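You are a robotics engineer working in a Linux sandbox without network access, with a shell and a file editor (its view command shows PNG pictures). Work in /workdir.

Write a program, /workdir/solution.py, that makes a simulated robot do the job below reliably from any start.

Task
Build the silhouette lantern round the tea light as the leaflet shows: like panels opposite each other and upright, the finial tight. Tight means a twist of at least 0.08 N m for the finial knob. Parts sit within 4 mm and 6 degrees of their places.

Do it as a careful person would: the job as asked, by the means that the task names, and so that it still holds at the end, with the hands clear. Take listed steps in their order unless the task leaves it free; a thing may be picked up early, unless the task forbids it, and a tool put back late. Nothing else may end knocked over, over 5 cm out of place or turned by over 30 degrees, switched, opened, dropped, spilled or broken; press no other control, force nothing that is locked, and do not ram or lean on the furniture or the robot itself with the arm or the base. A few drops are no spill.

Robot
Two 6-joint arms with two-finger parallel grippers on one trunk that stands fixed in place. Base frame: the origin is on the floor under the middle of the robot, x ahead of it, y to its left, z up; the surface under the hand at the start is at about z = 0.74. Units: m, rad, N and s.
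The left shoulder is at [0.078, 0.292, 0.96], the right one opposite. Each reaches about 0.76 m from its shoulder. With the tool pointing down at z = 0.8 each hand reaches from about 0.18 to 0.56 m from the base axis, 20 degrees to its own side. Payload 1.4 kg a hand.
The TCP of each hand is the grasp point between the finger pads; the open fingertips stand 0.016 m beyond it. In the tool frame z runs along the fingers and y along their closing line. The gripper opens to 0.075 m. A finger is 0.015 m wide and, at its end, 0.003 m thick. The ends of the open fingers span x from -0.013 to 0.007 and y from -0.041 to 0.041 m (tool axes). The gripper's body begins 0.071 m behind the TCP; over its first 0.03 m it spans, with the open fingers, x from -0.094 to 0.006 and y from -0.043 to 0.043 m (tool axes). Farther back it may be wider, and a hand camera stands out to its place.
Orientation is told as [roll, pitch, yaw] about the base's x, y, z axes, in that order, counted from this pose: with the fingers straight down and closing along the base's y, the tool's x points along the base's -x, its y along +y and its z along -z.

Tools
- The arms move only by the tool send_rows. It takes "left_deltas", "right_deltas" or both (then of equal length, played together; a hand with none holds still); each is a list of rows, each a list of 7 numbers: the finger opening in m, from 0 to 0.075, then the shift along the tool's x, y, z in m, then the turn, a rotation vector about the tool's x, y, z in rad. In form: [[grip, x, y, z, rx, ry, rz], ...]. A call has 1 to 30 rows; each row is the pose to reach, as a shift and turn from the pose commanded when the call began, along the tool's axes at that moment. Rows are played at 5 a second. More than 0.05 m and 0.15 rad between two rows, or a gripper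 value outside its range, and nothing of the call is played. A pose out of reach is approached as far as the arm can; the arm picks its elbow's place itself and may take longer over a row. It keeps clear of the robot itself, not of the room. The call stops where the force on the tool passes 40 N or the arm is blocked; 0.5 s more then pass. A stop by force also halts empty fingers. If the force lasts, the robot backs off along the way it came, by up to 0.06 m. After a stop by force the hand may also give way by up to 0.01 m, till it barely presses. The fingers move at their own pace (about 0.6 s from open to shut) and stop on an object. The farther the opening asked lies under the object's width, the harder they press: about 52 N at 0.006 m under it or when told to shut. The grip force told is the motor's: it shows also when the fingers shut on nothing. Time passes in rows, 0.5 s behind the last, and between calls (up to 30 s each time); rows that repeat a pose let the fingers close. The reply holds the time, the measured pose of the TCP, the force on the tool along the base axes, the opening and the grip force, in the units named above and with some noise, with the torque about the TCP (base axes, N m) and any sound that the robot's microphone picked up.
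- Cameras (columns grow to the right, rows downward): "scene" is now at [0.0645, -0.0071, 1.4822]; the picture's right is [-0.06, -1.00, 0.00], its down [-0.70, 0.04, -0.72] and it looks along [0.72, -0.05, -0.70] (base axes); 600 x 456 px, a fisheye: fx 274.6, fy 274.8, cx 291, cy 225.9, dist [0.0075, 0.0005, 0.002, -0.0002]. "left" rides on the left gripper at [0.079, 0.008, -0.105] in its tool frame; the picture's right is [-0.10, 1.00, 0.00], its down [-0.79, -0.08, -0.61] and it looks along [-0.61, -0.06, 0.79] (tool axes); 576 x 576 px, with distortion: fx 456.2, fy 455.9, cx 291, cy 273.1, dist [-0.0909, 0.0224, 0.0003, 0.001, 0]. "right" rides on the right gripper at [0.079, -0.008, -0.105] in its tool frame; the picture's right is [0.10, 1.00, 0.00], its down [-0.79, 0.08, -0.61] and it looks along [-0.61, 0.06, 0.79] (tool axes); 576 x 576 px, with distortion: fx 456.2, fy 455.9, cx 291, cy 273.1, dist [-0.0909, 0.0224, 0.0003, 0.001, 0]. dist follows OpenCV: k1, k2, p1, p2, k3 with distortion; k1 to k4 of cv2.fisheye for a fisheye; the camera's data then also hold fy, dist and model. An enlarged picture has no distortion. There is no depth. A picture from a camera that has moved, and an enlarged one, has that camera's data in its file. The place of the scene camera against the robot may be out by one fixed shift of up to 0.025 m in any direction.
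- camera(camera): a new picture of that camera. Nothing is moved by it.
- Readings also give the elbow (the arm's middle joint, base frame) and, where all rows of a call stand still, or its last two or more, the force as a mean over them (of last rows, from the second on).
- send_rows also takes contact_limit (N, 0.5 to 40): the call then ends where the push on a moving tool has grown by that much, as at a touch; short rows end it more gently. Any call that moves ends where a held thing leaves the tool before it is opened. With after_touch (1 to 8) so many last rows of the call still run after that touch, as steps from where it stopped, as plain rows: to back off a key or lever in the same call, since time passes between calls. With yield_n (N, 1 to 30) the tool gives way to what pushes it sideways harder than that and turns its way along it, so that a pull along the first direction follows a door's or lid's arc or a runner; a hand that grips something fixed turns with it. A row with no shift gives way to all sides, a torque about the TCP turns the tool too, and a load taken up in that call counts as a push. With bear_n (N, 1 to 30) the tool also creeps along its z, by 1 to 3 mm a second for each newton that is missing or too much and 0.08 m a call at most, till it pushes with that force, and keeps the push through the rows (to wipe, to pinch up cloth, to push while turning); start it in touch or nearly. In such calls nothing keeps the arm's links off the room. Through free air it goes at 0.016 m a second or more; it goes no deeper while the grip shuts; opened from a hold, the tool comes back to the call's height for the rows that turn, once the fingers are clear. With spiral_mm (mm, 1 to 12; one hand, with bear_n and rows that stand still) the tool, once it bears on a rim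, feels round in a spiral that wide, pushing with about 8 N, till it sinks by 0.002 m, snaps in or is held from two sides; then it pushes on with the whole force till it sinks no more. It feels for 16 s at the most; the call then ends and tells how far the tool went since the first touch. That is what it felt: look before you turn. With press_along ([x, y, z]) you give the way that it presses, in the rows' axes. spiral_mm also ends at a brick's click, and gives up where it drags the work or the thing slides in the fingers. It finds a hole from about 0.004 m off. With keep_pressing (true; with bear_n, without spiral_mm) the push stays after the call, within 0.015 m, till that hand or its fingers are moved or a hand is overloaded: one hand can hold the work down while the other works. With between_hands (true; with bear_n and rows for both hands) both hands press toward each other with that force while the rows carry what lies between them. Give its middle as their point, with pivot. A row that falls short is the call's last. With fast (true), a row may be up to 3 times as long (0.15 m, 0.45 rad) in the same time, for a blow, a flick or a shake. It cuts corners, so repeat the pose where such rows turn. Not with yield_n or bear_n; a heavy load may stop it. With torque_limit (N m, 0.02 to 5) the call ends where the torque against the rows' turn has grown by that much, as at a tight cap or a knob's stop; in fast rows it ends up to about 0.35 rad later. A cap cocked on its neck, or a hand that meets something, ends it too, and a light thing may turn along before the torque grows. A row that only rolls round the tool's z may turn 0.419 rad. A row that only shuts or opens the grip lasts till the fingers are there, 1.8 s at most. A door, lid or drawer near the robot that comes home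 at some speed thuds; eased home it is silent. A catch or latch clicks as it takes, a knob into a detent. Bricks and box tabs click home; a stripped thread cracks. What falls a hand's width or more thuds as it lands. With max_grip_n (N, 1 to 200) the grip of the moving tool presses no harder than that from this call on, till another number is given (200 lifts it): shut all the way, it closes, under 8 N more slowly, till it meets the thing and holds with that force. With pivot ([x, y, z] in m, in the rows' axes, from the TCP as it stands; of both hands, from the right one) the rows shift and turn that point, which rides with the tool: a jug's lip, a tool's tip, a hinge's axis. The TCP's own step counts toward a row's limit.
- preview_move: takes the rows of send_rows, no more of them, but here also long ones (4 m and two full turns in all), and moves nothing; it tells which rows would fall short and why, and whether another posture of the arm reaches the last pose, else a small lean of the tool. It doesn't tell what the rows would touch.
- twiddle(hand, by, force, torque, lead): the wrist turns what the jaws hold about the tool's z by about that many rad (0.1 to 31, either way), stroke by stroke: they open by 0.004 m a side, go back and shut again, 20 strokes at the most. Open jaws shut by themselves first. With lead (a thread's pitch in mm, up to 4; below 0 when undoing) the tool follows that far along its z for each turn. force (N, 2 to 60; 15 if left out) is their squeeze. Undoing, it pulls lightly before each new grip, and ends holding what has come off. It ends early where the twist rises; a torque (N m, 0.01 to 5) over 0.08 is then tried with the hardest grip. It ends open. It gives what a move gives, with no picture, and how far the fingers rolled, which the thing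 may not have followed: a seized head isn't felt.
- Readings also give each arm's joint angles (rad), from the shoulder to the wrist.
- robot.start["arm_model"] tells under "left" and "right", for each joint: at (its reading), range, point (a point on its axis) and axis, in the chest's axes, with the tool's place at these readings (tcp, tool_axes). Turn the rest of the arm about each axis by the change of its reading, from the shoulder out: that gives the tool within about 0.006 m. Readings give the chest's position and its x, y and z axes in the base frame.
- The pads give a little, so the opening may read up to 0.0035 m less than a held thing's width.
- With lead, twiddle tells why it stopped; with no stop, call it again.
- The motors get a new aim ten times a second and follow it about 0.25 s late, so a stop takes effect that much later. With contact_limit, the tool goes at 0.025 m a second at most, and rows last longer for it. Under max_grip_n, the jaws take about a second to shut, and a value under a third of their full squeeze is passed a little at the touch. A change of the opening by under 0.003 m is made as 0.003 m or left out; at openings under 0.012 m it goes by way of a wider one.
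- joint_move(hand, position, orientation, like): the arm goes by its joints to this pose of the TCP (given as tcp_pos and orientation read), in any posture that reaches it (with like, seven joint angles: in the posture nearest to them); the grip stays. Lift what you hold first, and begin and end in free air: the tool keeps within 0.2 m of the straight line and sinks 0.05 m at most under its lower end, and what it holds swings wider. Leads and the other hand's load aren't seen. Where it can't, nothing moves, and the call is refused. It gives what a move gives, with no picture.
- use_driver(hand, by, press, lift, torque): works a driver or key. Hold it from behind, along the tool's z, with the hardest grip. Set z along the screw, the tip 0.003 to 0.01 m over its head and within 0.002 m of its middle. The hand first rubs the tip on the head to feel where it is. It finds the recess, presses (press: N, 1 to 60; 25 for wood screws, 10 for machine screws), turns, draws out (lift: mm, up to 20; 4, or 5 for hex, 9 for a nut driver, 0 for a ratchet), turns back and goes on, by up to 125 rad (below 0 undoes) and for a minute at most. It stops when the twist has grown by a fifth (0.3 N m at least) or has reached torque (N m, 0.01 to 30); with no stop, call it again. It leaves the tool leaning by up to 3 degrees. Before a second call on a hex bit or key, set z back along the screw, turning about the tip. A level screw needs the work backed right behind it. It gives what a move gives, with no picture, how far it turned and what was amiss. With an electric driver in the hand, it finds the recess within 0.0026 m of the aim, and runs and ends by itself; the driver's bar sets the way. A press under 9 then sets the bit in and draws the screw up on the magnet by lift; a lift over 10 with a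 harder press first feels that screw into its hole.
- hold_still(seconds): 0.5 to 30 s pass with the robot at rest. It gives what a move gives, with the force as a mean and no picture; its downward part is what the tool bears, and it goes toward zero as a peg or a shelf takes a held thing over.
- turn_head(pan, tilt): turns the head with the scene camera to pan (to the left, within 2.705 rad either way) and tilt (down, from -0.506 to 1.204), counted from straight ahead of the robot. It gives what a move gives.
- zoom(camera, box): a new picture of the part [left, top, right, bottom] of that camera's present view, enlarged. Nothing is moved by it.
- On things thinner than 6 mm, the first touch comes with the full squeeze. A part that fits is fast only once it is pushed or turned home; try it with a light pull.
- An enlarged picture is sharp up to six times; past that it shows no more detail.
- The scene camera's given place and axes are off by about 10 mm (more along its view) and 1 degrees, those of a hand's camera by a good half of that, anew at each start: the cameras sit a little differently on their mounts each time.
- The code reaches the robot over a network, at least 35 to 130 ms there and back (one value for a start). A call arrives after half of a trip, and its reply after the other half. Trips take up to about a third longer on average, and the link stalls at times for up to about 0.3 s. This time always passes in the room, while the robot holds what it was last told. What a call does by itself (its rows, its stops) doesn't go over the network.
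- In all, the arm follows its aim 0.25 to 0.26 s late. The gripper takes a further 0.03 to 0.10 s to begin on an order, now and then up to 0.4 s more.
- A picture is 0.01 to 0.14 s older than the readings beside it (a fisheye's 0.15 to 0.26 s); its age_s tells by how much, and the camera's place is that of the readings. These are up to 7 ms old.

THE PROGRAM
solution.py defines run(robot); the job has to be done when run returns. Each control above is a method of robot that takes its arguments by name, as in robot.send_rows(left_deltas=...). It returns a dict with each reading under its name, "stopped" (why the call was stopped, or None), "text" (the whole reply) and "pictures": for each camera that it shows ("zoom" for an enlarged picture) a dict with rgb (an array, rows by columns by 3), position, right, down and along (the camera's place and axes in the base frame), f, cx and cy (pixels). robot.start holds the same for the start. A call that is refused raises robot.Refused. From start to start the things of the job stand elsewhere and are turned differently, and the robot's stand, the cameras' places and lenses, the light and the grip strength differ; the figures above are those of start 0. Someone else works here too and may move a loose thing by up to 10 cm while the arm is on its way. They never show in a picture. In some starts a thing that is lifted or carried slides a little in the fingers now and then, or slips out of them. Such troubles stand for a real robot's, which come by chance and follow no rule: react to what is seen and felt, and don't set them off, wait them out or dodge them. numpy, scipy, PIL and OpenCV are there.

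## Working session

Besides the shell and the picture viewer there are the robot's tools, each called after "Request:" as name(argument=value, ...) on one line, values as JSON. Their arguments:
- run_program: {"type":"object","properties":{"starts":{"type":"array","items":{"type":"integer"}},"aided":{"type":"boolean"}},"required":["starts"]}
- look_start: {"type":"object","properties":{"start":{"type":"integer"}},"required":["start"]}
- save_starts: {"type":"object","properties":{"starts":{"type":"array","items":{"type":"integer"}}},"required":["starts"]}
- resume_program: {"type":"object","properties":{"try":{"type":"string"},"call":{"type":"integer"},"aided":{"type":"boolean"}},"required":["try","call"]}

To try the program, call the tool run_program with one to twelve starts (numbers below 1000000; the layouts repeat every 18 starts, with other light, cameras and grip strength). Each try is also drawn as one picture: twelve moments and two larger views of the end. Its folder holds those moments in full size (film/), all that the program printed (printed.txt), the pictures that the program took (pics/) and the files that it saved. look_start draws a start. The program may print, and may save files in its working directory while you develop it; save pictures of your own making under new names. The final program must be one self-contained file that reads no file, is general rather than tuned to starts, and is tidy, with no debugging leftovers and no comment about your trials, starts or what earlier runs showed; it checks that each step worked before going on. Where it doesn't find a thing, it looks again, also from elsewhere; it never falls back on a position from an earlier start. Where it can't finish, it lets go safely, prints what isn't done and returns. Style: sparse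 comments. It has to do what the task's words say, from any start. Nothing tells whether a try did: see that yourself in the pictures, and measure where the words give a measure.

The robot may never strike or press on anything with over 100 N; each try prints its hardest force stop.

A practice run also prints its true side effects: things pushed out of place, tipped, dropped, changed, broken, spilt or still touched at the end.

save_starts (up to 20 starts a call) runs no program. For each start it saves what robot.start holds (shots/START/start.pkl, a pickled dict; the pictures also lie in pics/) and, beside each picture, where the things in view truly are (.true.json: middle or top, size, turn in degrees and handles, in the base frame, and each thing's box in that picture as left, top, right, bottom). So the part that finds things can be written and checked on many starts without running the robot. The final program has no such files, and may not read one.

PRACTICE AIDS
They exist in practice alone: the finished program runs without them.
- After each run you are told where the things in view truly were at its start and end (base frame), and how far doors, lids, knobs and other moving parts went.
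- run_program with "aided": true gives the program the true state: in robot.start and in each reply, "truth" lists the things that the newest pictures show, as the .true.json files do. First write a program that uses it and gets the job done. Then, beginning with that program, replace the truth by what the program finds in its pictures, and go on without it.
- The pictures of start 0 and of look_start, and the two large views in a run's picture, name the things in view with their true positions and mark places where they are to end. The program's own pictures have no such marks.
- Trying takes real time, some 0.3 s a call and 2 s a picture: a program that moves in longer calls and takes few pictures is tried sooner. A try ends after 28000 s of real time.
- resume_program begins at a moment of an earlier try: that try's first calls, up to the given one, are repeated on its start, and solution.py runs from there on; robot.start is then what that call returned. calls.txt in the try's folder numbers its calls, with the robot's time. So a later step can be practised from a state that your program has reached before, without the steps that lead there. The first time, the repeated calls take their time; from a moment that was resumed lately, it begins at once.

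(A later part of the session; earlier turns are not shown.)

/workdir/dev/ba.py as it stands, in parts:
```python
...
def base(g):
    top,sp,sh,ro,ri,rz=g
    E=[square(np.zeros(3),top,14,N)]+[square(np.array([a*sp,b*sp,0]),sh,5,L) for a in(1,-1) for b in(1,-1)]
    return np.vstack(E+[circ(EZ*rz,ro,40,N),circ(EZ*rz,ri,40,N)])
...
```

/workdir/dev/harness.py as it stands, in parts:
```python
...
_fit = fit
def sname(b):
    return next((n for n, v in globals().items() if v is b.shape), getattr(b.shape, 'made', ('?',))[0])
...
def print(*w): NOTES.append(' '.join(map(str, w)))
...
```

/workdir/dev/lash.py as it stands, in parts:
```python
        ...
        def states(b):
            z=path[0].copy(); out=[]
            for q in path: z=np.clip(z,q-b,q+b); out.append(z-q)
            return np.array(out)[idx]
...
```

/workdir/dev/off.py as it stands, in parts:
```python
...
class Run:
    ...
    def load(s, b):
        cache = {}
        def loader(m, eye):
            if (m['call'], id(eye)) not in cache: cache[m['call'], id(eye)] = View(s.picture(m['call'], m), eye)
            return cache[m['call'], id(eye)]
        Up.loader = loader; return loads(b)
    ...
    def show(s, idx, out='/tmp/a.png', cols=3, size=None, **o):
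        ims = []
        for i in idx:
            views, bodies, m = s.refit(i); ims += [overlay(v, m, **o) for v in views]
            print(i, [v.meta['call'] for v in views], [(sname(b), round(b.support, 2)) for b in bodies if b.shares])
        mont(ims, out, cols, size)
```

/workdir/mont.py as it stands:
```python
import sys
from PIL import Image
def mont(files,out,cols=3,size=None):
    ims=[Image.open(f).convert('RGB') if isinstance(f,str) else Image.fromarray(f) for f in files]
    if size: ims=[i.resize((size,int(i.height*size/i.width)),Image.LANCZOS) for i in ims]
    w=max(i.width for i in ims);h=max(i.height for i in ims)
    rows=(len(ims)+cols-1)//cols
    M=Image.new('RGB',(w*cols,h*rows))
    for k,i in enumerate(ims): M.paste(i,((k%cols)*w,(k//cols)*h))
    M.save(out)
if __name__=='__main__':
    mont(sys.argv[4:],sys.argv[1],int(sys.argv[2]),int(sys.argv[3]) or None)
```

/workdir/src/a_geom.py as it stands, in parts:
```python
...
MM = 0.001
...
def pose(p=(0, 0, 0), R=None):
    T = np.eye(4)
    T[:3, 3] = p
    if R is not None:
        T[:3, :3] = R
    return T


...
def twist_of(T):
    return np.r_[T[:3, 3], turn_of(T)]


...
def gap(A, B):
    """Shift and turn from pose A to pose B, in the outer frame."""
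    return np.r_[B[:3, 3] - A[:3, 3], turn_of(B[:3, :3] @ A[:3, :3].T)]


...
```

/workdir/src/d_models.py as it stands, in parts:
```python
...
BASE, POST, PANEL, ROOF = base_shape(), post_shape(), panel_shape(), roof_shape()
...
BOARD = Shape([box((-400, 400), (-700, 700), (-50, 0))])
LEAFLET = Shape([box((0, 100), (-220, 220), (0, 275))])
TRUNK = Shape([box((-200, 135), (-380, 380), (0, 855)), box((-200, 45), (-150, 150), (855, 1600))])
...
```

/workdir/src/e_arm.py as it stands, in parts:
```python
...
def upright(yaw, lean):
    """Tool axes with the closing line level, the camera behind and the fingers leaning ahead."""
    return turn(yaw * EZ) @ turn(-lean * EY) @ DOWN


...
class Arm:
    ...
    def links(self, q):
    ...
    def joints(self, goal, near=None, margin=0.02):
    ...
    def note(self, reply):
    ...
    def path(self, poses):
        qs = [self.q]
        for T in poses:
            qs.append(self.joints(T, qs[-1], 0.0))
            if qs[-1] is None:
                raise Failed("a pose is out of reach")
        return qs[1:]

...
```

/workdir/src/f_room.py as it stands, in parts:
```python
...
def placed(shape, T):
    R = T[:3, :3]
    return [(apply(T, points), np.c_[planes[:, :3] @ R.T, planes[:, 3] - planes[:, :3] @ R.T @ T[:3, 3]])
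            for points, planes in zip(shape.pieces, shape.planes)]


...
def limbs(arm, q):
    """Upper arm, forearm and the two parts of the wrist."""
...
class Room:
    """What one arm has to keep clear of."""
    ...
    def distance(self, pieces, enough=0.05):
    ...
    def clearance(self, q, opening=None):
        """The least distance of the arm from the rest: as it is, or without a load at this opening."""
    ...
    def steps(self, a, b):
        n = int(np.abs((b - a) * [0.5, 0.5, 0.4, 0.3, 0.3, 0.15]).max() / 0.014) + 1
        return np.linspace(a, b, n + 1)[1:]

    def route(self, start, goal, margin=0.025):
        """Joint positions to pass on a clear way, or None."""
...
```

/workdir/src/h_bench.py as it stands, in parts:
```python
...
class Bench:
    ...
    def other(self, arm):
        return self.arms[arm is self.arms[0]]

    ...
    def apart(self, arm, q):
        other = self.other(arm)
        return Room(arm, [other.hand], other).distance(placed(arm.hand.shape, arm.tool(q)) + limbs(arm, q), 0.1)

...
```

```bash
cd /workdir && sed -n '/checkpoint 2 /,/checkpoint 3 /p' runs/021_start43/notes.txt | cut -c1-170; sed -n '/checkpoint 10 /,/checkpoint 10+ /p' runs/021_start43/notes.txt | cut -c1-170 | head -40
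```

```text
## checkpoint 2 call 118 t 246.1
 121 f47 spot post 0.62 [ 3.2  0.9  1.8  2.2 10.4  1.8]
 125 f47 take left 30.0 [-0.7 -0.3 -1.  -1.   3.8  1.1] 0.0116
   [call 126 send_rows] stopped in row 8 (left hand): the held thing left the tool; the commanded pose is now the measured one | stopped in row 8 (left hand): the held th
 126 f47 TROUBLE the post has slipped out of the fingers
 143 f47 base moved 0.83 [ 0.3  0.2 -0.   0.   0.   2.7]
 143 f47 found roof None 0.72 0.0 [ -93.1 -145.4  -26.1   -0.     0.   -82.5]
 143 f47 found post None 0.77 0.0 [ 55.9 224.  -26.1   0.3  -0.3  11.7]
 143 f47 found post None 0.75 0.0 [ 55.5 133.6 -26.1   4.2  -0.3   7. ]
 143 f47 found post None 0.74 0.0 [ 55.6 178.4 -26.1   0.7  -0.4  -1.1]
 143 f47 found panel fir 0.77 0.97 [  86.7 -150.8  -27.2  -53.2  -53.  1571.9]
 143 f47 found panel fir 0.77 0.99 [  -3.8 -251.1  -26.2  -68.5  -68.3 1573.2]
 143 f47 found panel butterfly 0.77 -0.0012 [  -3.7 -150.5  -26.2  -66.1  -65.8 1572.8]
 143 f47 found panel butterfly 0.72 -0.0062 [  86.8 -251.2  -26.2  -63.8  -63.9 1567.7]
 143 f47 found finial None 0.61 0.0 [ 98.5 319.3 -26.1   0.    0.    2.9]
## checkpoint 2+ call 143 t 282.7
 147 f48 spot post 0.85 [-0.3  2.1 -0.4  8.8 -2.3 -0.3]
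 152 f48 take left 30.0 [-0.2  1.6 -0.3  1.7 -0.2  3.7] 0.0116
 156 f49 watch 56 0.18 0.96
 163 f53 line up [ 1.   1.5 -0. ] [3.3 1.9 3.6] 0.95
 169 f55 corner [ 0.87  0.78 -0.28] [-172.1  172.5   -3.8] 0.88
 173 f57 down [ -0.   -0.1 -19.7] [ 5.  -1.9 -3.3] 0.89
 178 f59 confirm post 0.91 [ 0.  -0.1  0.2  2.8 -2.5  0. ]
## checkpoint 3 call 178 t 366.3
## checkpoint 10 call 532 t 917.0
 535 f196 spot finial 0.8 [-1.5  1.1 -0.2  6.9  0.5 -0. ]
 539 f196 take left 40.0 [-0.  -1.  -1.  -2.2  1.5 -0.2] 0.0251
 545 f197 watch 19 0.67 0.91
 556 f203 line up [ 0.2  0.1 -3.8] [ 5.1  2.1 -0.4] 0.86
 563 f205 line up [-1.1  1.8 -3.8] [9.3 1.2 1. ] 0.86
 569 f207 line up [-0.08 -0.22  0.89] [-3.4 -2.4 -3.2] 0.86
 572 f209 down [ 0.2 -0.2 -1. ] [   1.     0.7   81.     0.6   -0.3 1575.8] 0.83 0.72
 575 f211 turned [  3.1  11.  -24.9] [   4.7    3.5   81.7   17.9  -10.7 1506.2] 0.44 0.27
 588 f217 line up [ 0.9 -1.4  3.5] [-6.2  0.6 -2.9] 0.84
 595 f219 line up [ 1.3 -0.7  3.2] [-0.1 -0.6 -4.9] 0.86
 602 f221 line up [ 2.9 -1.8  3.2] [-4.7  1.4  2.1] 0.87
 605 f223 down [-0.4 -0.3  4.7] [   0.9    0.4   81.4   -4.1   -0.1 1486.8] 0.87 0.19
 618 f229 line up [ 0.3 -0.4  1.8] [3.1 4.9 0.5] 0.86
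 625 f231 line up [ 0.9 -0.   1.5] [2.  6.9 6.4] 0.86
 632 f233 line up [ 1.  -0.2  1.7] [-0.5  1.1  1.7] 0.85
 635 f235 down [-0.2 -0.2  4.5] [  -0.5    1.6   81.4   -0.2   -6.9 1482.9] 0.88 0.21
 644 f241 line up [-0.86  0.16  0.66] [-5.1 -2.2 -2.5] 0.86
 650 f243 line up [ 0.09 -0.32  0.44] [1.5 6.2 2.5] 0.85
 653 f245 down [3.3 6.5 3.7] [   4.9    1.9   81.6   -4.7   -7.6 1536.8] 0.87 0.19
 663 f251 line up [ 0.66 -0.53  0.24] [-3.8  4.3  0.6] 0.88
 666 f253 down [-0.4 -0.2  3.9] [   4.3   -0.    81.3    1.2    7.7 1526.1] 0.87 0.22
 677 f259 line up [ 1.  -0.   1.5] [-5.6  4.4 -0.3] 0.89
 684 f261 line up [ 0.6 -0.   1.1] [-4.2 -0.7  1.3] 0.87
 687 f263 down [-0.6 -1.4  4. ] [   5.     0.3   81.3    3.9    1.3 1519.4] 0.87 0.19
 700 f269 line up [0.3 0.5 1.2] [3.  7.2 2. ] 0.86
 703 f271 down [-5.5 -9.8  3.9] [  -2.2    4.1   81.1   -3.6   -2.2 1597.4] 0.84 0.21
 716 f277 line up [-0.5  2.9 -0.2] [5.8 7.4 1.8] 0.86
 723 f279 line up [-0.92 -0.29 -0.35] [-2.1  3.5 -2.6] 0.86
 730 f281 line up [-0.36 -0.44 -0.63] [ 2.8  8.4 -0.5] 0.86
 733 f283 down [ 0.1 -0.2  3.8] [   3.3    0.2   81.     8.7    5.2 1572.1] 0.86 0.2
 734 f283 TROUBLE the finial doesn't go on the stud
 748 f283 base moved 0.43 [0. 0. 0. 0. 0. 0.]
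## checkpoint 10+ call 748 t 1151.6
```

```bash
cd /workdir && sed -n '/checkpoint 4 /,/checkpoint 4+ /p' runs/021_start44/notes.txt | cut -c1-170 | head -24; ls runs/021_start44 runs/021_start44/film | head -40
```

```text
## checkpoint 4 call 190 t 326.8
 193 f73 spot post 0.77 [-1.4 -0.4 -0.6 -5.3 -4.9 -1. ]
 198 f73 take left 0.0 [-1.   1.  -1.5  1.1 -0.5  1.5] 0.0114
 209 f77 line up [-0.5  1.9 13.7] [-9.  20.3 15.6] 0.77
 216 f79 line up [-0.8  1.  13.7] [-7.5 -3.7  3.1] 0.77
 223 f81 line up [-1.1 -0.  12.5] [-9.8 -4.8 -0.7] 0.76
 229 f83 slid? 0.24 0.43 [-38.5   0.    8.    0.  350.    0. ]
 229 f84 corner [ 3.4 -5.1  9.6] [-217.8  404.1  -32. ] 0.51
 233 f85 watch 43 0.46 0.84
 235 f87 slid? 0.68 0.71 [-3.4  0.   4.6  0.  50.   0. ]
 242 f90 slid? 0.33 0.41 [ -4.5   0.  -12.    0.    0.    0. ]
 242 f90 TROUBLE the post isn't seen in the hand
 255 f90 base moved 0.77 [-0.6 -0.1 -0.   0.   0.   7.5]
 255 f90 found roof None 0.71 0.0 [-105.6 -191.3  -26.1   -0.     0.     1.2]
 255 f90 found panel fir 0.8 0.96 [  87.2 -150.7  -25.8 -104.4 -104.4 1568.1]
 255 f90 found panel fir 0.76 1.0 [  -2.8 -252.   -25.8 -112.5 -103.6 1562.6]
 255 f90 found panel butterfly 0.75 -0.0012 [  -3.4 -151.4  -25.9 -106.2  -97.5 1565.2]
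 255 f90 found panel butterfly 0.74 0.0046 [  87.7 -251.4  -25.7 -107.8 -108.  1564.6]
 255 f90 found finial None 0.73 0.0 [-132.1   -4.4  -26.1    0.     0.    -0.8]
## checkpoint 4+ call 255 t 411.3
runs/021_start44:
calls.txt
film
film.png
log.pkl
notes.txt
pano12.png
pano255.png
pano359.png
pano402.png
pano438.png
pano540.png
pics
printed.txt
solution.py

runs/021_start44/film:
00_0s.png
01_61s.png
02_105s.png
03_147s.png
04_210s.png
05_267s.png
06_371s.png
07_473s.png
08_650s.png
09_768s.png
10_969s.png
11_1052s.png
```

```bash
cd /workdir && python3 - <<'E'
import sys; sys.path.insert(0,'dev')
from off import *
r=Run('021_start44'); r.show([74,76,82],cols=2,size=480)
E
cp /tmp/a.png /tmp/b.png; python3 - <<'E'
import sys; sys.path.insert(0,'/workdir/dev')
from off import *
r=Run('021_start43'); r.show([208,210,222],cols=2,size=480)
E
```

```text
74 [201, 202] [('BASE', np.float64(0.89)), ('POST', np.float64(0.79))]
76 [208, 209] [('BASE', np.float64(0.87)), ('POST', np.float64(0.77))]
82 [228, 229] [('BASE', np.float64(0.83)), ('POST', np.float64(0.13))]
208 [571, 572] [('BASE', np.float64(0.86)), ('ROOF', np.float64(0.72)), ('FINIAL', np.float64(0.83))]
210 [574, 575] [('BASE', np.float64(0.89)), ('ROOF', np.float64(0.27)), ('FINIAL', np.float64(0.44))]
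222 [604, 605] [('BASE', np.float64(0.9)), ('ROOF', np.float64(0.19)), ('FINIAL', np.float64(0.87))]
```

View /tmp/b.png

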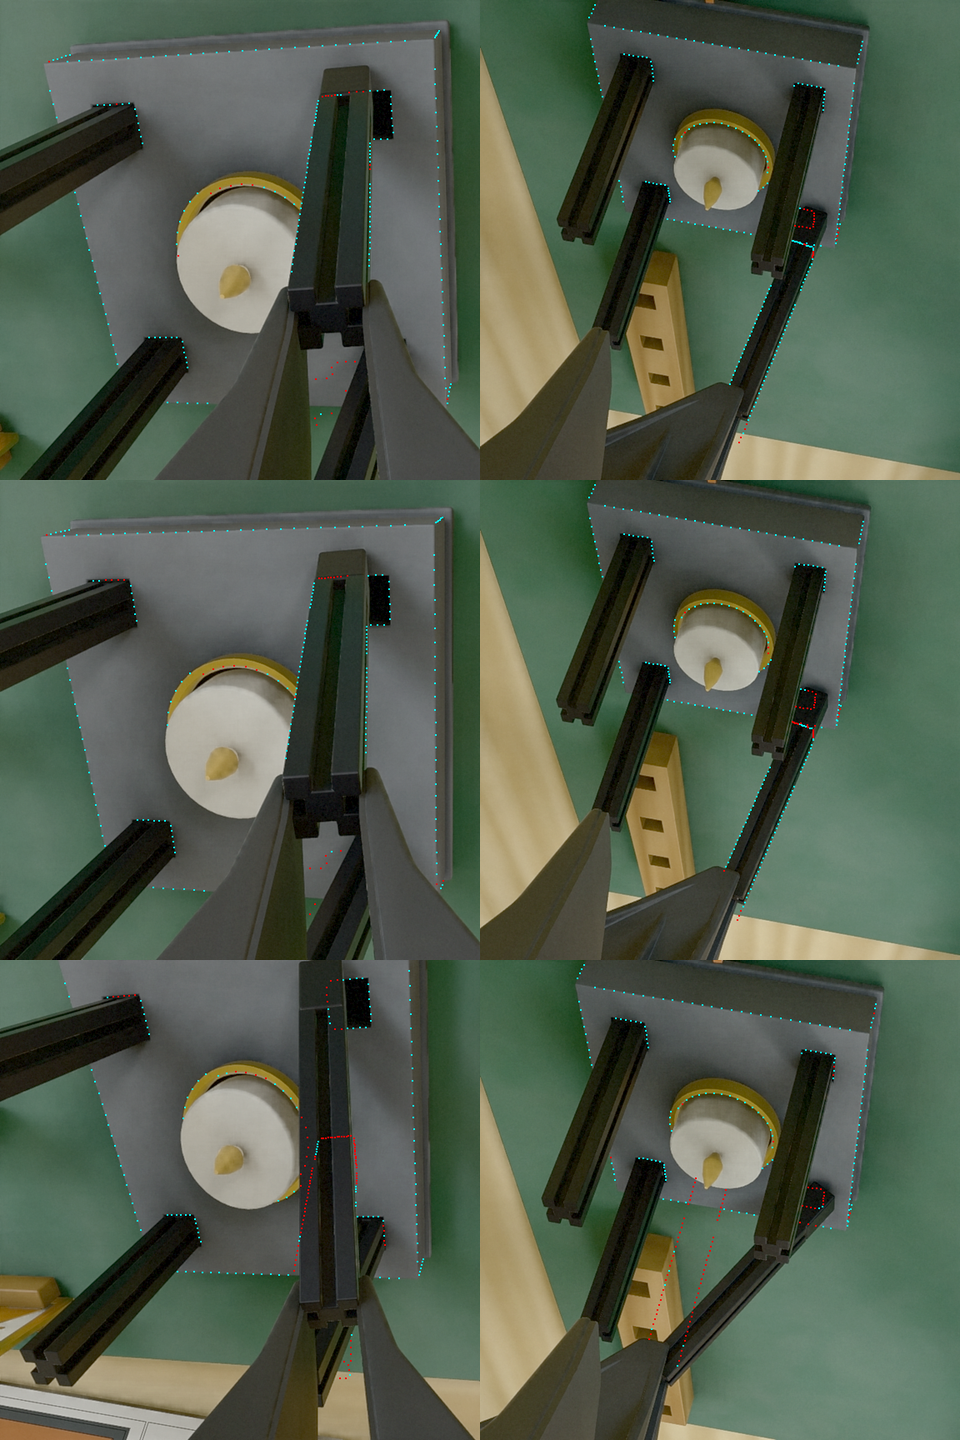

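View /tmp/a.png

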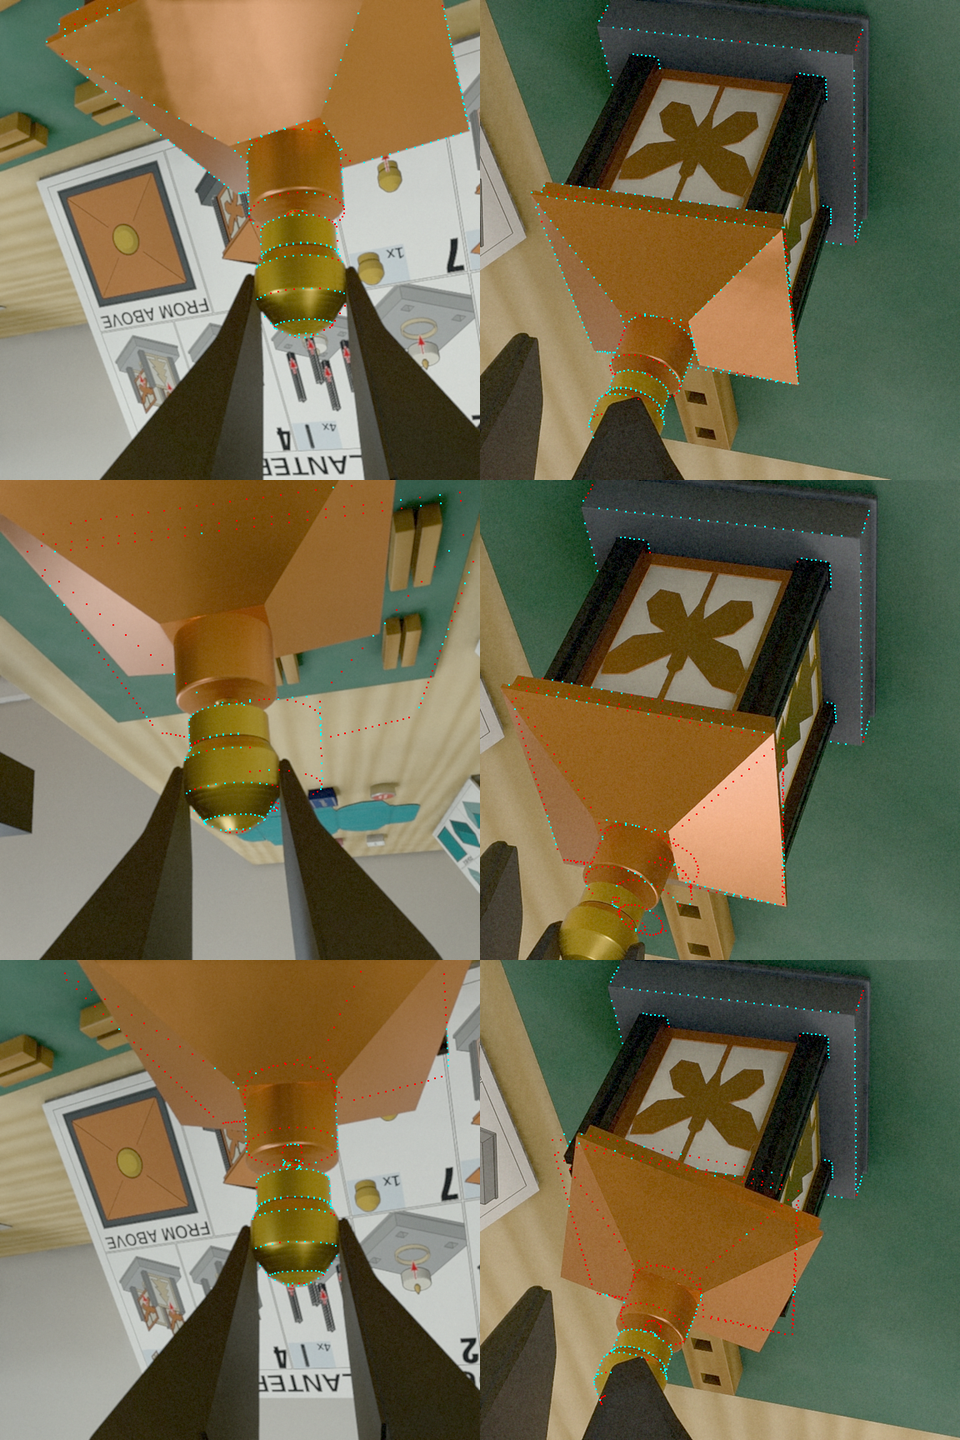

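```bash
cd /workdir && sed -n '/checkpoint 4 /,/checkpoint 6 /p' runs/021_start43/notes.txt | grep -v found | cut -c1-170 | head -60; sed -n '/checkpoint 0 /,/checkpoint 1 /p' runs/021_start46/notes.txt | grep -v "found p" | cut -c1-150 | head -40
```

```text
## checkpoint 4 call 225 t 439.1
 228 f77 spot post 0.88 [ 1.7  0.4 -0.6  1.6 -8.1 -1.2]
 233 f77 take left 20.0 [-4.4  2.9 -3.2  6.6 10.9 -0.7] 0.0116
 234 f77 TROUBLE no clear way for the right arm
 250 f77 base moved 0.77 [ 0.2  0.2 -0.   0.   0.   3.8]
## checkpoint 4+ call 250 t 477.1
 255 f78 watch 40 0.25 0.93
 260 f82 line up [-0.1  2.2  0.3] [ 5.5 -0.1  4. ] 0.92
 263 f84 line up [ 1.8  0.7 -1.1] [ 0.  -2.8 -4.6] 0.93
 269 f86 corner [-0.5 -0.4 -4. ] [-176.1  177.    -2.3] 0.9
 273 f88 down [  0.2   0.  -19.9] [-0.1 -1.3 -1.5] 0.93
 278 f90 confirm post 0.94 [ 0.3  0.1  0.2  0.5 -1.4  0. ]
## checkpoint 5 call 278 t 547.3
 281 f91 spot panel 0.74 [-0.3  1.9 -0.1 -9.3 -0.1 -1.2]
 287 f91 take right 10.0 [ 1.4 -0.  -0.3  0.5 -3.6  0.6] 0.0013
 293 f92 watch 105 0.32 0.87
 300 f96 line up [ 1.1 -1.9 -3.7] [-4.6  3.4 -5. ] 0.76
 304 f98 line up [ 0.5 -0.5  2.1] [ 0.7 -3.  -2.9] 0.8
 308 f100 hook [-32.8  -0.9  82.9] tops [-34.9   0.6] [36.1  1.2] [0.76 0.9  0.91]
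 312 f102 centre [-29.4  -1.6  76.5] tops [-39.2   1.3] [35.8  0.3] [0.84 0.86 0.94]
 316 f104 centre [-32.3   0.9  75.3] tops [-38.5  -1.3] [35.8 -0.6] [0.81 0.93 0.9 ]
 320 f106 centre [-30.9   0.4  73.7] tops [-37.7  -0.5] [35.7 -0.7] [0.81 0.91 0.91]
 324 f108 centre [-33.3   0.1  75.5] tops [-35.3  -0.1] [36.7 -0.1] [0.81 0.97 0.91]
 327 f110 centre [-32.5   0.3  44.8] tops [-36.1  -0.4] [35.7 -0.6] [0.82 0.94 0.92]
   [call 328 send_rows] None | the right forearm leant on something, up to 4 N
 330 f112 slid? 0.68 0.77 [-4.5 -0.   0.   0.   0.   0. ]
 335 f114 confirm panel 0.92 [ 0.3  0.   0.3 -1.4  1.6 -1.3]
## checkpoint 6 call 335 t 630.2
## checkpoint 0 call 62 t 153.1
  65 f25 spot tea light 0.0 [-11.2   6.8  -0.    0.   -0.   -0. ]
  65 f25 TROUBLE the tea light isn't where it was
  77 f25 base moved 0.87 [ 0.    0.01 -0.    0.    0.    0.19]
  77 f25 found roof None 0.65 0.0 [ -79.5 -227.7  -26.1   -0.     0.  1664.4]
  77 f25 found tea light None 0.7 0.0 [-126.5   89.4  -26.1    0.     0.    -1.2]
  77 f25 found finial None 0.63 0.0 [108.1 316.3 -26.1   0.    0.   -1.2]
## checkpoint 0+ call 77 t 176.3
  81 f26 spot tea light 0.73 [ 2.   0.1  1.7 -0.8  1.7 -0. ]
  84 f26 take right 0.0 [ 0.3 -0.2 -0.1 -3.2  4.   2.6] 0.0363
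  90 f27 watch 60 0.79 0.94
   [call 93 send_rows] None | right hand out of reach, approached as far as the arm can: row 3 (row 3: the arm would meet the other arm; short by 0.00
   [call 94 send_rows] None | right hand out of reach, approached as far as the arm can: row 1 (row 1: the arm would meet the other arm; short by 0.00
  99 f31 line up [-2.   1.2 -0.1] [-5.7 -0.4 -4.5] 0.73
 106 f33 line up [1.8 1.3 0.7] [ 4.   0.5 -0.2] 0.72
 113 f35 line up [-1.1 -0.8 -3.2] [-5.4  6.4 -3.1] 0.73
   [call 114 send_rows] None | right hand out of reach, approached as far as the arm can: row 1 (row 1: the arm would meet the other arm; short by 0.0
 116 f37 light down [-1.8 -1.3  6.  -5.9  6.5 -2.8]
 123 f39 line up [-0.8 -0.6 -8.3] [-11.8  11.6   2.7] 0.55
 130 f41 line up [ 0.2 -0.1 -1. ] [-0.2 -3.7  0.9] 0.76
 133 f43 light down [-3.4 -1.2  5.9 -0.1 18.2  1.6]
 140 f45 line up [ 0.46  0.22 -0.14] [ 4.6 -9.6  1.2] 0.75
 143 f47 light down [ 1.6  0.8  4.8 -0.4 -8.3  0.9]
 148 f49 line up [ 1.1  0.1 -2.2] [ 3.4 -2.1 11.3] 0.77
 151 f51 light down [ 0.4 -0.4  2.7  1.1 -1.1  6. ]
 156 f53 confirm tea light 0.61 [ 0.9 -0.1 -0.3 -5.2 -7.   0. ]
## checkpoint 1 call 156 t 300.4
```

```bash
cd /workdir && cat >> dev/off.py <<'E'
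def job_at(r, call):
    k = max((v[0], n) for n, v in r.states.items() if v[0] <= call)[1]; job = r.load(r.states[k][1]); n0 = r.states[k][0]
    off = len(r.log) - 1 - int([l for l in open(r.dir + '/notes.txt') if l.startswith('calls')][0].split()[1])
    for e in r.log[n0 + off:call + off + 1]:
        if 'left_tcp_pos' in e[2]:
            for a in job.arms: a.note(e[2])
    return job
E
python3 - <<'E'
import sys; sys.path.insert(0,'/workdir/dev')
from off import *
for run,calls in (('021_start43',(327,328)),('021_start46',(92,93,94,114))):
    r=Run(run)
    for c in calls:
        job=job_at(r,c); L,R=job.arms
        A=placed(R.hand.shape,R.hand.T)+limbs(R,R.q); B=placed(L.hand.shape,L.hand.T)+limbs(L,L.q)
        best=[]
        for j,b in enumerate(B):
            room=Room.__new__(Room); room.pieces=[b]; room.low=b[0].min(0)[None]; room.high=b[0].max(0)[None]
            for i,a in enumerate(A): best.append((round(room.distance([a],0.3),3),i,j))
        print(run,c,sorted(best)[:4],len(A)); print('  R',R.q.round(2),R.hand.T[:3,3].round(3),R.links(R.q)[2][2:5].round(2).tolist());print('  L',L.q.round(2),L.hand.T[:3,3].round(3),L.links(L.q)[2][2:5].round(2).tolist())
        print('  room', [(sname(b),round(Room(R,[b]).distance(limbs(R,R.q)[1:2],.3),3)) for b in job.things+[job.trunk] if b.shape in (LEAFLET,TRUNK,BOARD)])
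print([e[2]['text'][:200] for e in r.log[93:94]])
E
ls runs/021_start43/film
```

```text
021_start43 327 [(np.float64(0.022), 11, 9), (np.float64(0.043), 11, 0), (np.float64(0.051), 10, 13), (np.float64(0.051), 11, 13)] 14
  R [ 0.45  0.6   1.33  1.07  1.41 -1.16] [ 0.47 -0.12  0.9 ] [[0.21, -0.23, 1.18], [0.44, -0.12, 1.15], [0.48, -0.1, 1.08]]
  L [1.04 0.31 1.41 1.1  1.68 1.09] [ 0.25 -0.06  1.  ] [[0.11, 0.21, 1.21], [0.24, -0.0, 1.23], [0.27, -0.06, 1.18]]
  room [('BOARD', 0.3), ('LEAFLET', np.float64(0.177)), ('TRUNK', np.float64(0.133))]
021_start43 328 [(np.float64(0.027), 11, 9), (np.float64(0.042), 11, 8), (np.float64(0.048), 11, 0), (np.float64(0.055), 10, 13)] 14
  R [ 0.44  0.62  1.46  0.9   1.39 -1.16] [ 0.47 -0.12  0.86] [[0.22, -0.23, 1.17], [0.44, -0.12, 1.11], [0.48, -0.1, 1.04]]
  L [1.04 0.31 1.41 1.13 1.68 1.09] [ 0.25 -0.05  1.  ] [[0.11, 0.21, 1.21], [0.24, -0.0, 1.23], [0.27, -0.06, 1.17]]
  room [('BOARD', 0.3), ('LEAFLET', np.float64(0.173)), ('TRUNK', np.float64(0.133))]
021_start46 92 [(np.float64(0.036), 11, 9), (np.float64(0.039), 11, 0), (np.float64(0.043), 10, 0), (np.float64(0.056), 10, 13)] 14
  R [ 0.58  1.07  0.83  1.23  1.57 -0.71] [ 0.47 -0.09  0.83] [[0.27, -0.16, 1.09], [0.48, -0.03, 1.07], [0.52, -0.0, 0.99]]
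  L [1.11 0.2  2.02 0.48 2.11 0.72] [ 0.27 -0.03  0.9 ] [[0.09, 0.24, 1.22], [0.19, 0.03, 1.12], [0.22, -0.03, 1.07]]
  room [('BOARD', np.float64(0.279)), ('LEAFLET', np.float64(0.194)), ('TRUNK', np.float64(0.182))]
021_start46 93 [(np.float64(0.031), 11, 9), (np.float64(0.038), 11, 0), (np.float64(0.043), 10, 0), (np.float64(0.055), 10, 13)] 14
  R [ 0.58  1.06  0.89  1.18  1.58 -0.71] [ 0.46 -0.09  0.81] [[0.27, -0.16, 1.09], [0.48, -0.03, 1.05], [0.51, -0.0, 0.98]]
  L [1.11 0.19 2.02 0.48 2.11 0.73] [ 0.27 -0.03  0.9 ] [[0.09, 0.24, 1.22], [0.19, 0.03, 1.12], [0.22, -0.03, 1.07]]
  room [('BOARD', np.float64(0.262)), ('LEAFLET', np.float64(0.194)), ('TRUNK', np.float64(0.171))]
021_start46 94 [(np.float64(0.031), 11, 9), (np.float64(0.038), 11, 0), (np.float64(0.043), 10, 0), (np.float64(0.055), 10, 13)] 14
  R [ 0.58  1.06  0.89  1.18  1.58 -0.71] [ 0.47 -0.09  0.81] [[0.27, -0.16, 1.09], [0.48, -0.03, 1.05], [0.51, -0.0, 0.98]]
  L [1.11 0.19 2.02 0.48 2.11 0.73] [ 0.27 -0.03  0.9 ] [[0.09, 0.24, 1.22], [0.19, 0.03, 1.12], [0.22, -0.03, 1.07]]
  room [('BOARD', np.float64(0.262)), ('LEAFLET', np.float64(0.194)), ('TRUNK', np.float64(0.17))]
021_start46 114 [(np.float64(0.026), 11, 9), (np.float64(0.037), 11, 0), (np.float64(0.041), 10, 0), (np.float64(0.054), 10, 13)] 14
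  R [ 0.59  1.07  0.91  1.14  1.59 -0.71] [ 0.47 -0.09  0.8 ] [[0.27, -0.16, 1.09], [0.48, -0.02, 1.04], [0.51, -0.0, 0.97]]
  L [1.11 0.19 2.02 0.48 2.11 0.73] [ 0.27 -0.03  0.9 ] [[0.09, 0.24, 1.22], [0.19, 0.03, 1.12], [0.22, -0.03, 1.07]]
  room [('BOARD', np.float64(0.252)), ('LEAFLET', np.float64(0.193)), ('TRUNK', np.float64(0.162))]
['time: 244.8\nleft_tcp_pos: [0.2793, -0.0088, 0.8964]\nleft_orientation: [0.073, -0.684, -0.286]\nleft_wrist_force: [2.3, -3.7, -0.6]\nleft_moment: [0.09, 0.08, -0.09]\nleft_gripper_width: 0.075\nleft_grasp_']
00_0s.png
01_82s.png
02_150s.png
03_225s.png
04_315s.png
05_477s.png
06_675s.png
07_1045s.png
08_1213s.png
09_1416s.png
10_1699s.png
11_1787s.png
```

```bash
cd /workdir && sed -n '/checkpoint 7 /,/checkpoint 7+ /p' runs/021_start49/notes.txt | grep -v found | cut -c1-170; python3 - <<'E'
import sys; sys.path.insert(0,'/workdir/dev')
from off import *
for run,k,i in (('021_start43','r234',1),('021_start49','r332',0)):
    r=Run(run); job=r.load(r.states[k][1]); a=job.arms[i]; o=job.other(a)
    q=a.joints(pose([0.24, a.side * 0.42, 1.0], upright(0, 0))); room=job.room(a)
    print(a.q.round(2),a.hand.T[:3,3].round(2),o.hand.T[:3,3].round(2),q.round(2),room.clearance(a.q),room.clearance(q),job.apart(a,a.q), o.load and o.load.name)
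    print([round(room.clearance(x),3) for x in room.steps(a.q,q)])
    print(room.route(a.q,q))
E
```

```text
## checkpoint 7 call 324 t 524.2
 327 f132 spot panel 0.88 [  1.7   2.1  -0.  -67.3  -0.5   5.7]
 331 f132 take right 20.0 [ 0.5  0.6 -0.5  3.7 -0.4  4. ] 0.0013
 332 f132 TROUBLE no clear way for the left arm
 344 f132 base moved 0.43 [0. 0. 0. 0. 0. 0.]
## checkpoint 7+ call 344 t 554.3
[0.45 0.25 1.98 0.58 1.7  0.39] [ 0.39 -0.14  0.87] [0.48 0.03 0.88] [-0.59 -0.09  1.82  1.34  1.56 -0.64] 0.0035337277621633467 0.03585060746932933 0.05231440010609041 post
[np.float64(-0.007), np.float64(0.001), np.float64(0.011), np.float64(0.022), np.float64(0.033), np.float64(0.043), np.float64(0.047), 0.05, 0.05, 0.05, 0.05, 0.05, 0.05, 0.05, 0.05, 0.05, 0.05, 0.05, 0.05, 0.05, np.float64(0.048), np.float64(0.045), np.float64(0.043), np.float64(0.041), np.float64(0.039), np.float64(0.037), np.float64(0.036), np.float64(0.035), np.float64(0.034), np.float64(0.033), np.float64(0.033), np.float64(0.033), np.float64(0.033), np.float64(0.033), np.float64(0.033), np.float64(0.034), np.float64(0.035), np.float64(0.036)]
None
[ 1.16 -0.06  2.32  0.09  1.99  0.56] [ 0.27 -0.    0.91] [ 0.51 -0.27  0.86] [-0.49 -0.14  1.86  1.36  1.57 -0.5 ] 0.035206015276093065 0.011057719146391351 0.1 panel
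[np.float64(0.042), np.float64(0.048), 0.05, 0.05, 0.05, 0.05, 0.05, 0.05, 0.05, 0.05, 0.05, 0.05, 0.05, 0.05, 0.05, 0.05, 0.05, 0.05, 0.05, 0.05, 0.05, np.float64(0.048), np.float64(0.046), np.float64(0.044), np.float64(0.042), np.float64(0.04), np.float64(0.039), np.float64(0.037), np.float64(0.036), np.float64(0.035), np.float64(0.034), np.float64(0.033), np.float64(0.031), np.float64(0.029), np.float64(0.026), np.float64(0.024), np.float64(0.022), np.float64(0.02), np.float64(0.018), np.float64(0.016), np.float64(0.015), np.float64(0.013), np.float64(0.012), np.float64(0.011), np.float64(0.01), np.float64(0.009), np.float64(0.009), np.float64(0.008), np.float64(0.008), np.float64(0.007), np.float64(0.007), np.float64(0.007), np.float64(0.008), np.float64(0.008), np.float64(0.008), np.float64(0.009), np.float64(0.009), np.float64(0.01), np.float64(0.011)]
None
```

```bash
cd /workdir && sed -n '/checkpoint 4++++ /,/checkpoint 4+++++ /p' runs/021_start44/notes.txt | grep -v found | cut -c1-150 | head -30; grep -B7 "isn't seen on the roof" runs/021_start46/notes.txt | cut -c1-170;  python3 - <<'E'
import sys; sys.path.insert(0,'/workdir/dev')
from off import *
r=Run('021_start46'); r.show([245,246,247],cols=2,size=450)
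E
```

```text
## checkpoint 4++++ call 438 t 767.6
 443 f158 watch 32 0.44 0.84
 452 f162 line up [ 1.  -1.4  0.9] [-1.9 -1.6 -1.2] 0.95
 458 f164 corner [ 0.9  5.3 -0.9] [166.2 188.4 -13.1] 0.86
 465 f168 line up [ 0.9  1.6 -1. ] [5.4 2.1 8.8] 0.95
 471 f170 slid? 0.84 0.86 [ 0.  -0.   1.5  0.   0.   0. ]
 471 f170 corner [ 1.   5.3 -0.3] [153.4 174.1  -5.3] 0.86
 478 f174 line up [-0.95 -0.72 -0.13] [-3.8  4.6 -6.2] 0.93
 484 f176 corner [ 1.4  5.7 -1.3] [149.3 175.5   0.5] 0.9
 492 f180 line up [ 1.   0.9 -0.2] [1.8 4.1 2.8] 0.94
 498 f182 corner [2.  5.8 0.6] [146.5 167.2  -1.2] 0.92
 506 f186 line up [ 1.1 -0.8  0.8] [-2.2  3.9 -5.8] 0.94
 512 f188 corner [ 1.   4.7 -1.8] [160.7 170.6  -4.8] 0.89
 516 f189 watch 32 0.49 0.91
 521 f193 line up [ 0.6  1.4 -1.5] [ 3.8 -1.4  1.9] 0.75
 527 f195 slid? 0.84 0.86 [-0.  -0.   1.5  0.   0.   0. ]
 527 f195 corner [ 1.1  3.8 -0.4] [153.1 173.4   1.3] 0.76
 528 f195 TROUBLE the post doesn't go into its socket
 540 f195 base moved 0.8 [-0.6 -0.3 -0.   0.   0.   5.8]
## checkpoint 4+++++ call 540 t 918.4
 639 f242 regrip [-6.4  4.  -8. ] [ 0.  -0.7 -2.6] [ -0.4   0.9  80.7  -8.4  -1.3 -14.4] 0.5 0.71
 642 f242 stroke 0.0249 [0.   0.   0.07]
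 647 f244 regrip [ 3.2 -0.5  3.4] [-0.1 -0.1 -3.4] [-0.8  1.  81.4 -7.7 -2.  -7.6] 0.79 0.81
 652 f244 stroke 0.0249 [0.   0.   0.11]
 657 f246 regrip [-2.8  4.  -4.4] [ 0.  -0.  -3.7] [ -0.6   0.3  81.1  -6.9  -1.4 -10. ] 0.82 0.81
 662 f246 stroke 0.0251 [0.   0.   0.11]
 667 f248 regrip [-1.5  0.3 -0.7] [ 0.2 -0.1 -1.1] [-0.7  0.5 80.8 -5.5 -0.5 -9.7] 0.37 0.77
 667 f248 TROUBLE the finial isn't seen on the roof
245 [656, 657] [('BASE', np.float64(0.87)), ('ROOF', np.float64(0.81)), ('FINIAL', np.float64(0.82))]
246 [666, 667] [('BASE', np.float64(0.89))]
247 [666, 667] [('BASE', np.float64(0.89)), ('ROOF', np.float64(0.77)), ('FINIAL', np.float64(0.37))]
```

View /tmp/a.png

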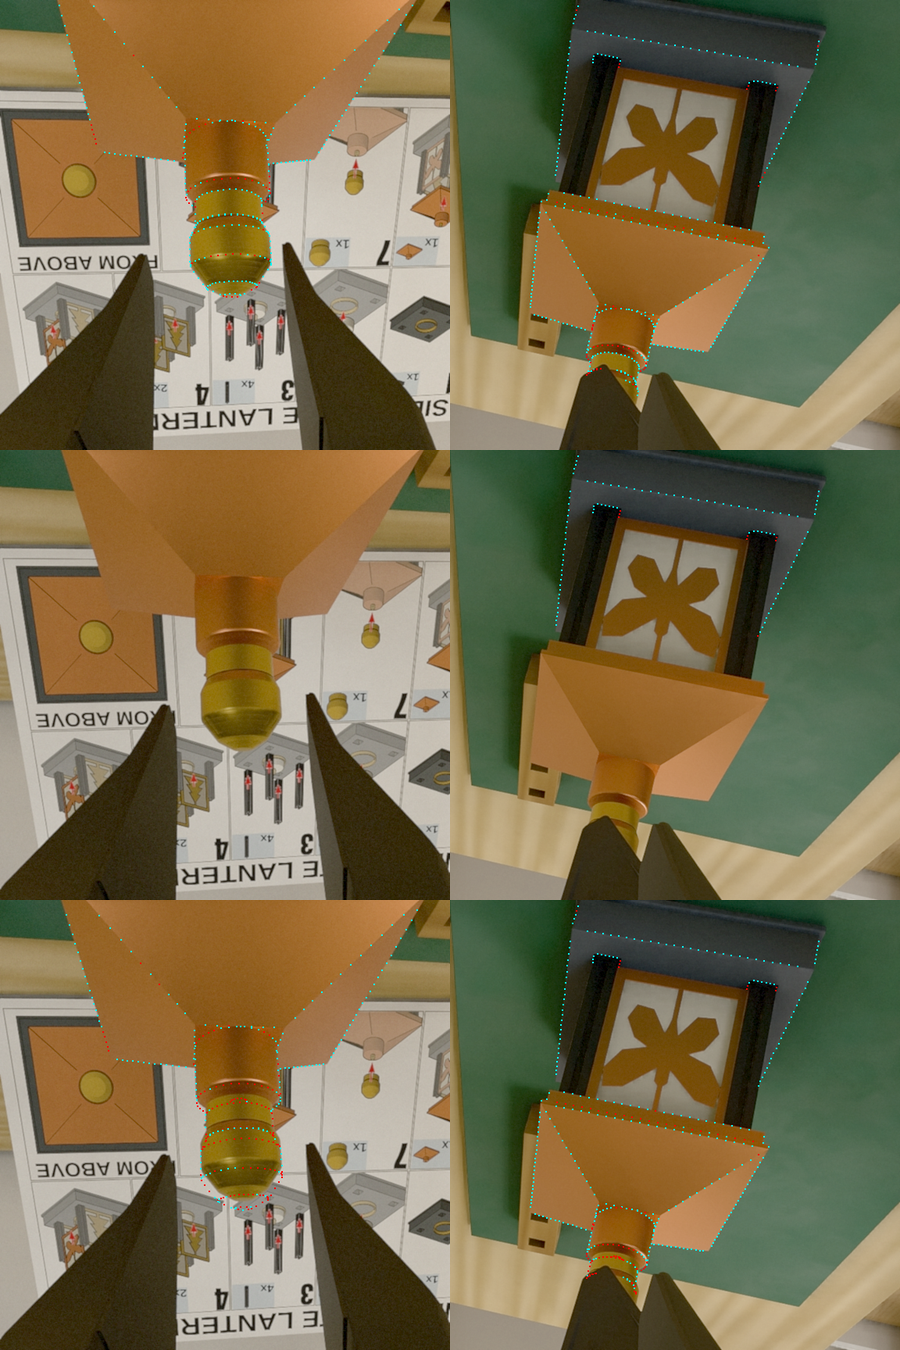

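```bash
cd /workdir && python3 - <<'E'
import sys; sys.path.insert(0,'/workdir/dev')
from off import *
r=Run('021_start43')
views,bodies,reach,k=r.load(r.fits[209]); hands=[v.eye.parent for v in views]; T0=[h.T for h in hands]
m=_fit(views,bodies,reach,**k); base=[b for b in bodies if b.shape is BASE][0]
print([base.shares.get(v) for v in views],[ (gap(a,h.T)*1000).round(1) for a,h in zip(T0,hands)])
views,bodies,reach,k=r.load(r.fits[209]); hands=[v.eye.parent for v in views]
roof=[b for b in bodies if b.shape is ROOF][0]; base=[b for b in bodies if b.shape is BASE][0]
roof.spread=np.array([2,2,.5,5,5,30])*MM
m=_fit(views,bodies,0.008,[(views[1],base),(views[1],roof),(views[0],roof)])
print(roof.shares.values(),[ (gap(a,h.T)*1000).round(1) for a,h in zip(T0,hands)],twist_of(roof.T)*1000)
E
grep regrip runs/021_start4[25789]/notes.txt | awk 'NR%5==0' | cut -c14-130
```

```text
t42/notes.txt: 576 f228 regrip [-0.5 -0.6 -2.3] [ 0.1  0.1 -2.8] [ 0.3  1.1 81.1 -0.7  0.2 -8.8] 0.88 0.84
t42/notes.txt: 616 f238 regrip [ 0.97 -0.75 -0.8 ] [ 0.1  0.1 -4.7] [  0.5   0.8  81.1  -1.6   1.6 -17.2] 0.88 0.8
t42/notes.txt: 666 f248 regrip [ 0.69 -0.02 -0.28] [ 0.1  0.1 -6.7] [  0.4   0.7  81.2  -1.4   1.5 -17.7] 0.87 0.83
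t45/notes.txt: 491 f197 regrip [-0.3  0.2 -2. ] [ 0.   0.1 -2.4] [  1.   -0.3  81.7  -4.    2.2 -16.1] 0.82 0.7
t45/notes.txt: 531 f207 regrip [-1.  -0.3 -0.1] [-0.   0.1 -4.2] [ 1.2 -0.4 81.7 -5.1  0.8 -0.5] 0.84 0.71
t45/notes.txt: 576 f217 regrip [-0.3 -1.  -0.6] [-0.   0.1 -6. ] [ 1.  -0.7 81.8 -3.7  1.9 -1.5] 0.81 0.72
t47/notes.txt: 562 f227 regrip [ 0.1  0.7 -2.5] [ 0.1 -0.1 -2. ] [   0.8   -0.4   81.4    0.     2.9 1574. ] 0.86 0.7
t47/notes.txt: 601 f237 regrip [ 1.  -0.5 -1.3] [ 0.  -0.1 -3.7] [  -0.     0.3   81.5   -1.1    3.1 1558. ] 0.83 0.7
t47/notes.txt: 636 f247 regrip [ 1.3  0.8 -0.5] [ 0.  -0.2 -5.4] [   0.4    0.3   81.4   -0.1    2.1 1572.8] 0.82 0.7
t47/notes.txt: 691 f257 regrip [-0.56  0.99  0.02] [ 0.  -0.1 -7. ] [   0.3    0.4   81.4    0.7    2.3 1573.4] 0.86 
t48/notes.txt: 541 f209 regrip [-0.72  0.15 -0.84] [ 0.1 -0.1 -3. ] [ -0.7  -0.   81.5  -1.2   0.9 -30. ] 0.89 0.74
t48/notes.txt: 581 f219 regrip [-0.18 -0.02 -0.39] [ 0.1 -0.1 -4.8] [  0.2  -0.3  81.3   0.4  -1.1 -34.9] 0.89 0.72
t48/notes.txt: 636 f229 regrip [-1.6  0.1 -0.6] [ 0.1 -0.1 -6.8] [ -0.   -0.2  81.4  -0.1  -0.3 -31.5] 0.85 0.73
t49/notes.txt: 540 f215 regrip [ 0.7  0.2 -2.3] [-0.3  0.2 -2.7] [    0.6    -0.4    82.2    -5.2    -0.4 -1573.6] 0.
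t49/notes.txt: 580 f225 regrip [-1.6  0.3  0.1] [-0.2  0.1 -4.7] [   -0.4     0.3    81.6    -3.      2.1 -1597.9] 0.
t49/notes.txt: 630 f235 regrip [-0.37  0.48 -0.26] [-0.2  0.2 -6.7] [    0.4     0.5    81.6    -3.8     3.2 -1599.2]Traceback (most recent call last):
  File "<stdin>", line 5, in <module>
NameError: name '_fit' is not defined. Did you mean: 'fit'?
```

```bash
cd /workdir && echo "rawfit = _fit" >> dev/off.py && python3 - <<'E'
import sys; sys.path.insert(0,'/workdir/dev')
from off import *
r=Run('021_start43')
views,bodies,reach,k=r.load(r.fits[209]); hands=[v.eye.parent for v in views]; T0=[h.T for h in hands]
m=rawfit(views,bodies,reach,**k); base=[b for b in bodies if b.shape is BASE][0]
print([base.shares.get(v) for v in views],[ (gap(a,h.T)*1000).round(1) for a,h in zip(T0,hands)])
views,bodies,reach,k=r.load(r.fits[209]); hands=[v.eye.parent for v in views]
roof=[b for b in bodies if b.shape is ROOF][0]; base=[b for b in bodies if b.shape is BASE][0]
roof.spread=np.array([2,2,.5,5,5,30])*MM
m=rawfit(views,bodies,0.008,[(views[1],base),(views[1],roof),(views[0],roof)])
print(roof.shares.values(),[ (gap(a,h.T)*1000).round(1) for a,h in zip(T0,hands)],twist_of(roof.T)*1000)
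E
```

```text
[None, (np.int64(104), 111)] [array([0., 0., 0., 0., 0., 0.]), array([-0.3, -0. ,  0.1,  0.6, -0.4, -0.3])]
dict_values([(np.int64(211), 302), (np.int64(53), 210)]) [array([ 1.1,  3.3,  2.5, -3.9,  5. , -9.3]), array([ -2.6,   6. ,   0.9, -18.1,  -8. ,  -4.8])] [   4.65    3.38   81.81   14.63   -8.45 1548.17]
```

```bash
cd /workdir && awk '$1>=440 && $1<=500' runs/021_start46/notes.txt | cut -c1-150; awk '$1>=225 && $1<=285' runs/021_start49/notes.txt | cut -c1-150
```

```text
 443 f165 confirm panel 0.72 [ 0.   1.4  1.2 -4.2  7.5 -6.5]
 446 f166 spot panel 0.91 [  3.5   0.4  -0.  -65.5  -0.6   2.8]
 451 f166 take right 10.0 [-0.6 -1.  -0.4 -4.5  1.  -3. ] 0.0013
 459 f170 line up [ 0.78 -0.35  0.05] [ 2.3  0.7 -0.5] 0.84
 463 f172 hook [-34.3  -0.2  79.1] tops [-35.    0.1] [39.   0.1] [0.83 0.79 0.67]
 467 f174 slid? 0.61 0.73 [0. 0. 6. 0. 0. 0.]
 467 f174 centre [-33.2   0.1  71.1] tops [-35.6  -0.1] [36.4 -0.4] [0.72 0.86 0.76]
 470 f176 slid? 0.61 0.69 [0. 0. 6. 0. 0. 0.]
 470 f176 centre [-32.6   0.1  43.9] tops [-35.7  -0.2] [36.1 -0.4] [0.74 0.89 0.74]
 473 f178 slid? 0.44 0.61 [0. 0. 6. 0. 0. 0.]
 480 f183 line up [-1.2 -0.1  0.7] [ 2.3  1.6 -0.3] 0.84
 484 f185 hook [-31.5  -2.4  80.2] tops [-37.9   1.9] [35.3  1.5] [0.85 0.85 0.79]
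 488 f187 hook [-34.8   0.4  81.7] tops [-35.1  -0.3] [38.4 -1. ] [0.84 0.81 0.76]
 492 f189 centre [-33.4   0.2  77.5] tops [-35.6  -0.5] [38.4 -1.3] [0.91 0.9  0.8 ]
 496 f191 centre [-31.9  -0.3  76.1] tops [-36.3  -0.4] [35.5  0.6] [0.87 0.86 0.74]
 499 f193 centre [-33.9  -0.3  42.2] tops [-36.3  -0. ] [38.9  0.1] [0.85 0.91 0.66]
 226 f89 confirm post 0.93 [-0.12 -0.2   0.45 -0.51 -0.88  0.01]
 229 f90 spot panel 0.89 [  5.    1.   -0.  -43.2  -0.5   5.2]
 233 f90 take right 20.0 [ 0.6  0.1 -0.3 -2.  -2.9  0.3] 0.0013
 240 f91 watch 113 0.55 0.91
 242 f93 slid? 0.69 0.76 [-0.  0.  3.  0.  0.  0.]
 245 f96 line up [-2.6 -2.6 -2.5] [-5.5  7.8 -3.1] 0.79
 252 f98 line up [ 2.1 -0.3 -0.1] [ 0.8 -1.1 -3.4] 0.78
 257 f100 line up [-1.  -0.7 -2.8] [-2.5  4.1 -0.4] 0.78
 261 f102 slid? 0.67 0.77 [0. 0. 3. 0. 0. 0.]
 261 f102 hook [-31.    0.5  75.9] tops [-37.9  -1.2] [35.3 -1.2] [0.66 0.84 0.88]
 265 f104 slid? 0.66 0.76 [-0.  0.  6.  0.  0.  0.]
 265 f104 hook [-34.1  -2.1  76.4] tops [-35.   -0.4] [38.3  1.8] [0.62 0.87 0.87]
 269 f106 slid? 0.67 0.74 [-0.  0.  6.  0.  0.  0.]
 269 f106 centre [-33.7   1.3  80.4] tops [-34.6  -1.4] [37.  -1.2] [0.64 0.89 0.89]
 272 f108 slid? 0.61 0.77 [-0.   0.   4.5  0.   0.   0. ]
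 272 f109 centre [-33.1  -1.2  51.4] tops [-35.4   0.3] [36.3 -0. ] [0.77 0.92 0.88]
 280 f113 confirm panel 0.88 [ 0.1  0.   0.2 -0.4 -2.8  3.8]
 283 f114 spot panel 0.95 [  0.5   1.2  -0.2 -54.5  -0.5   3.7]
```

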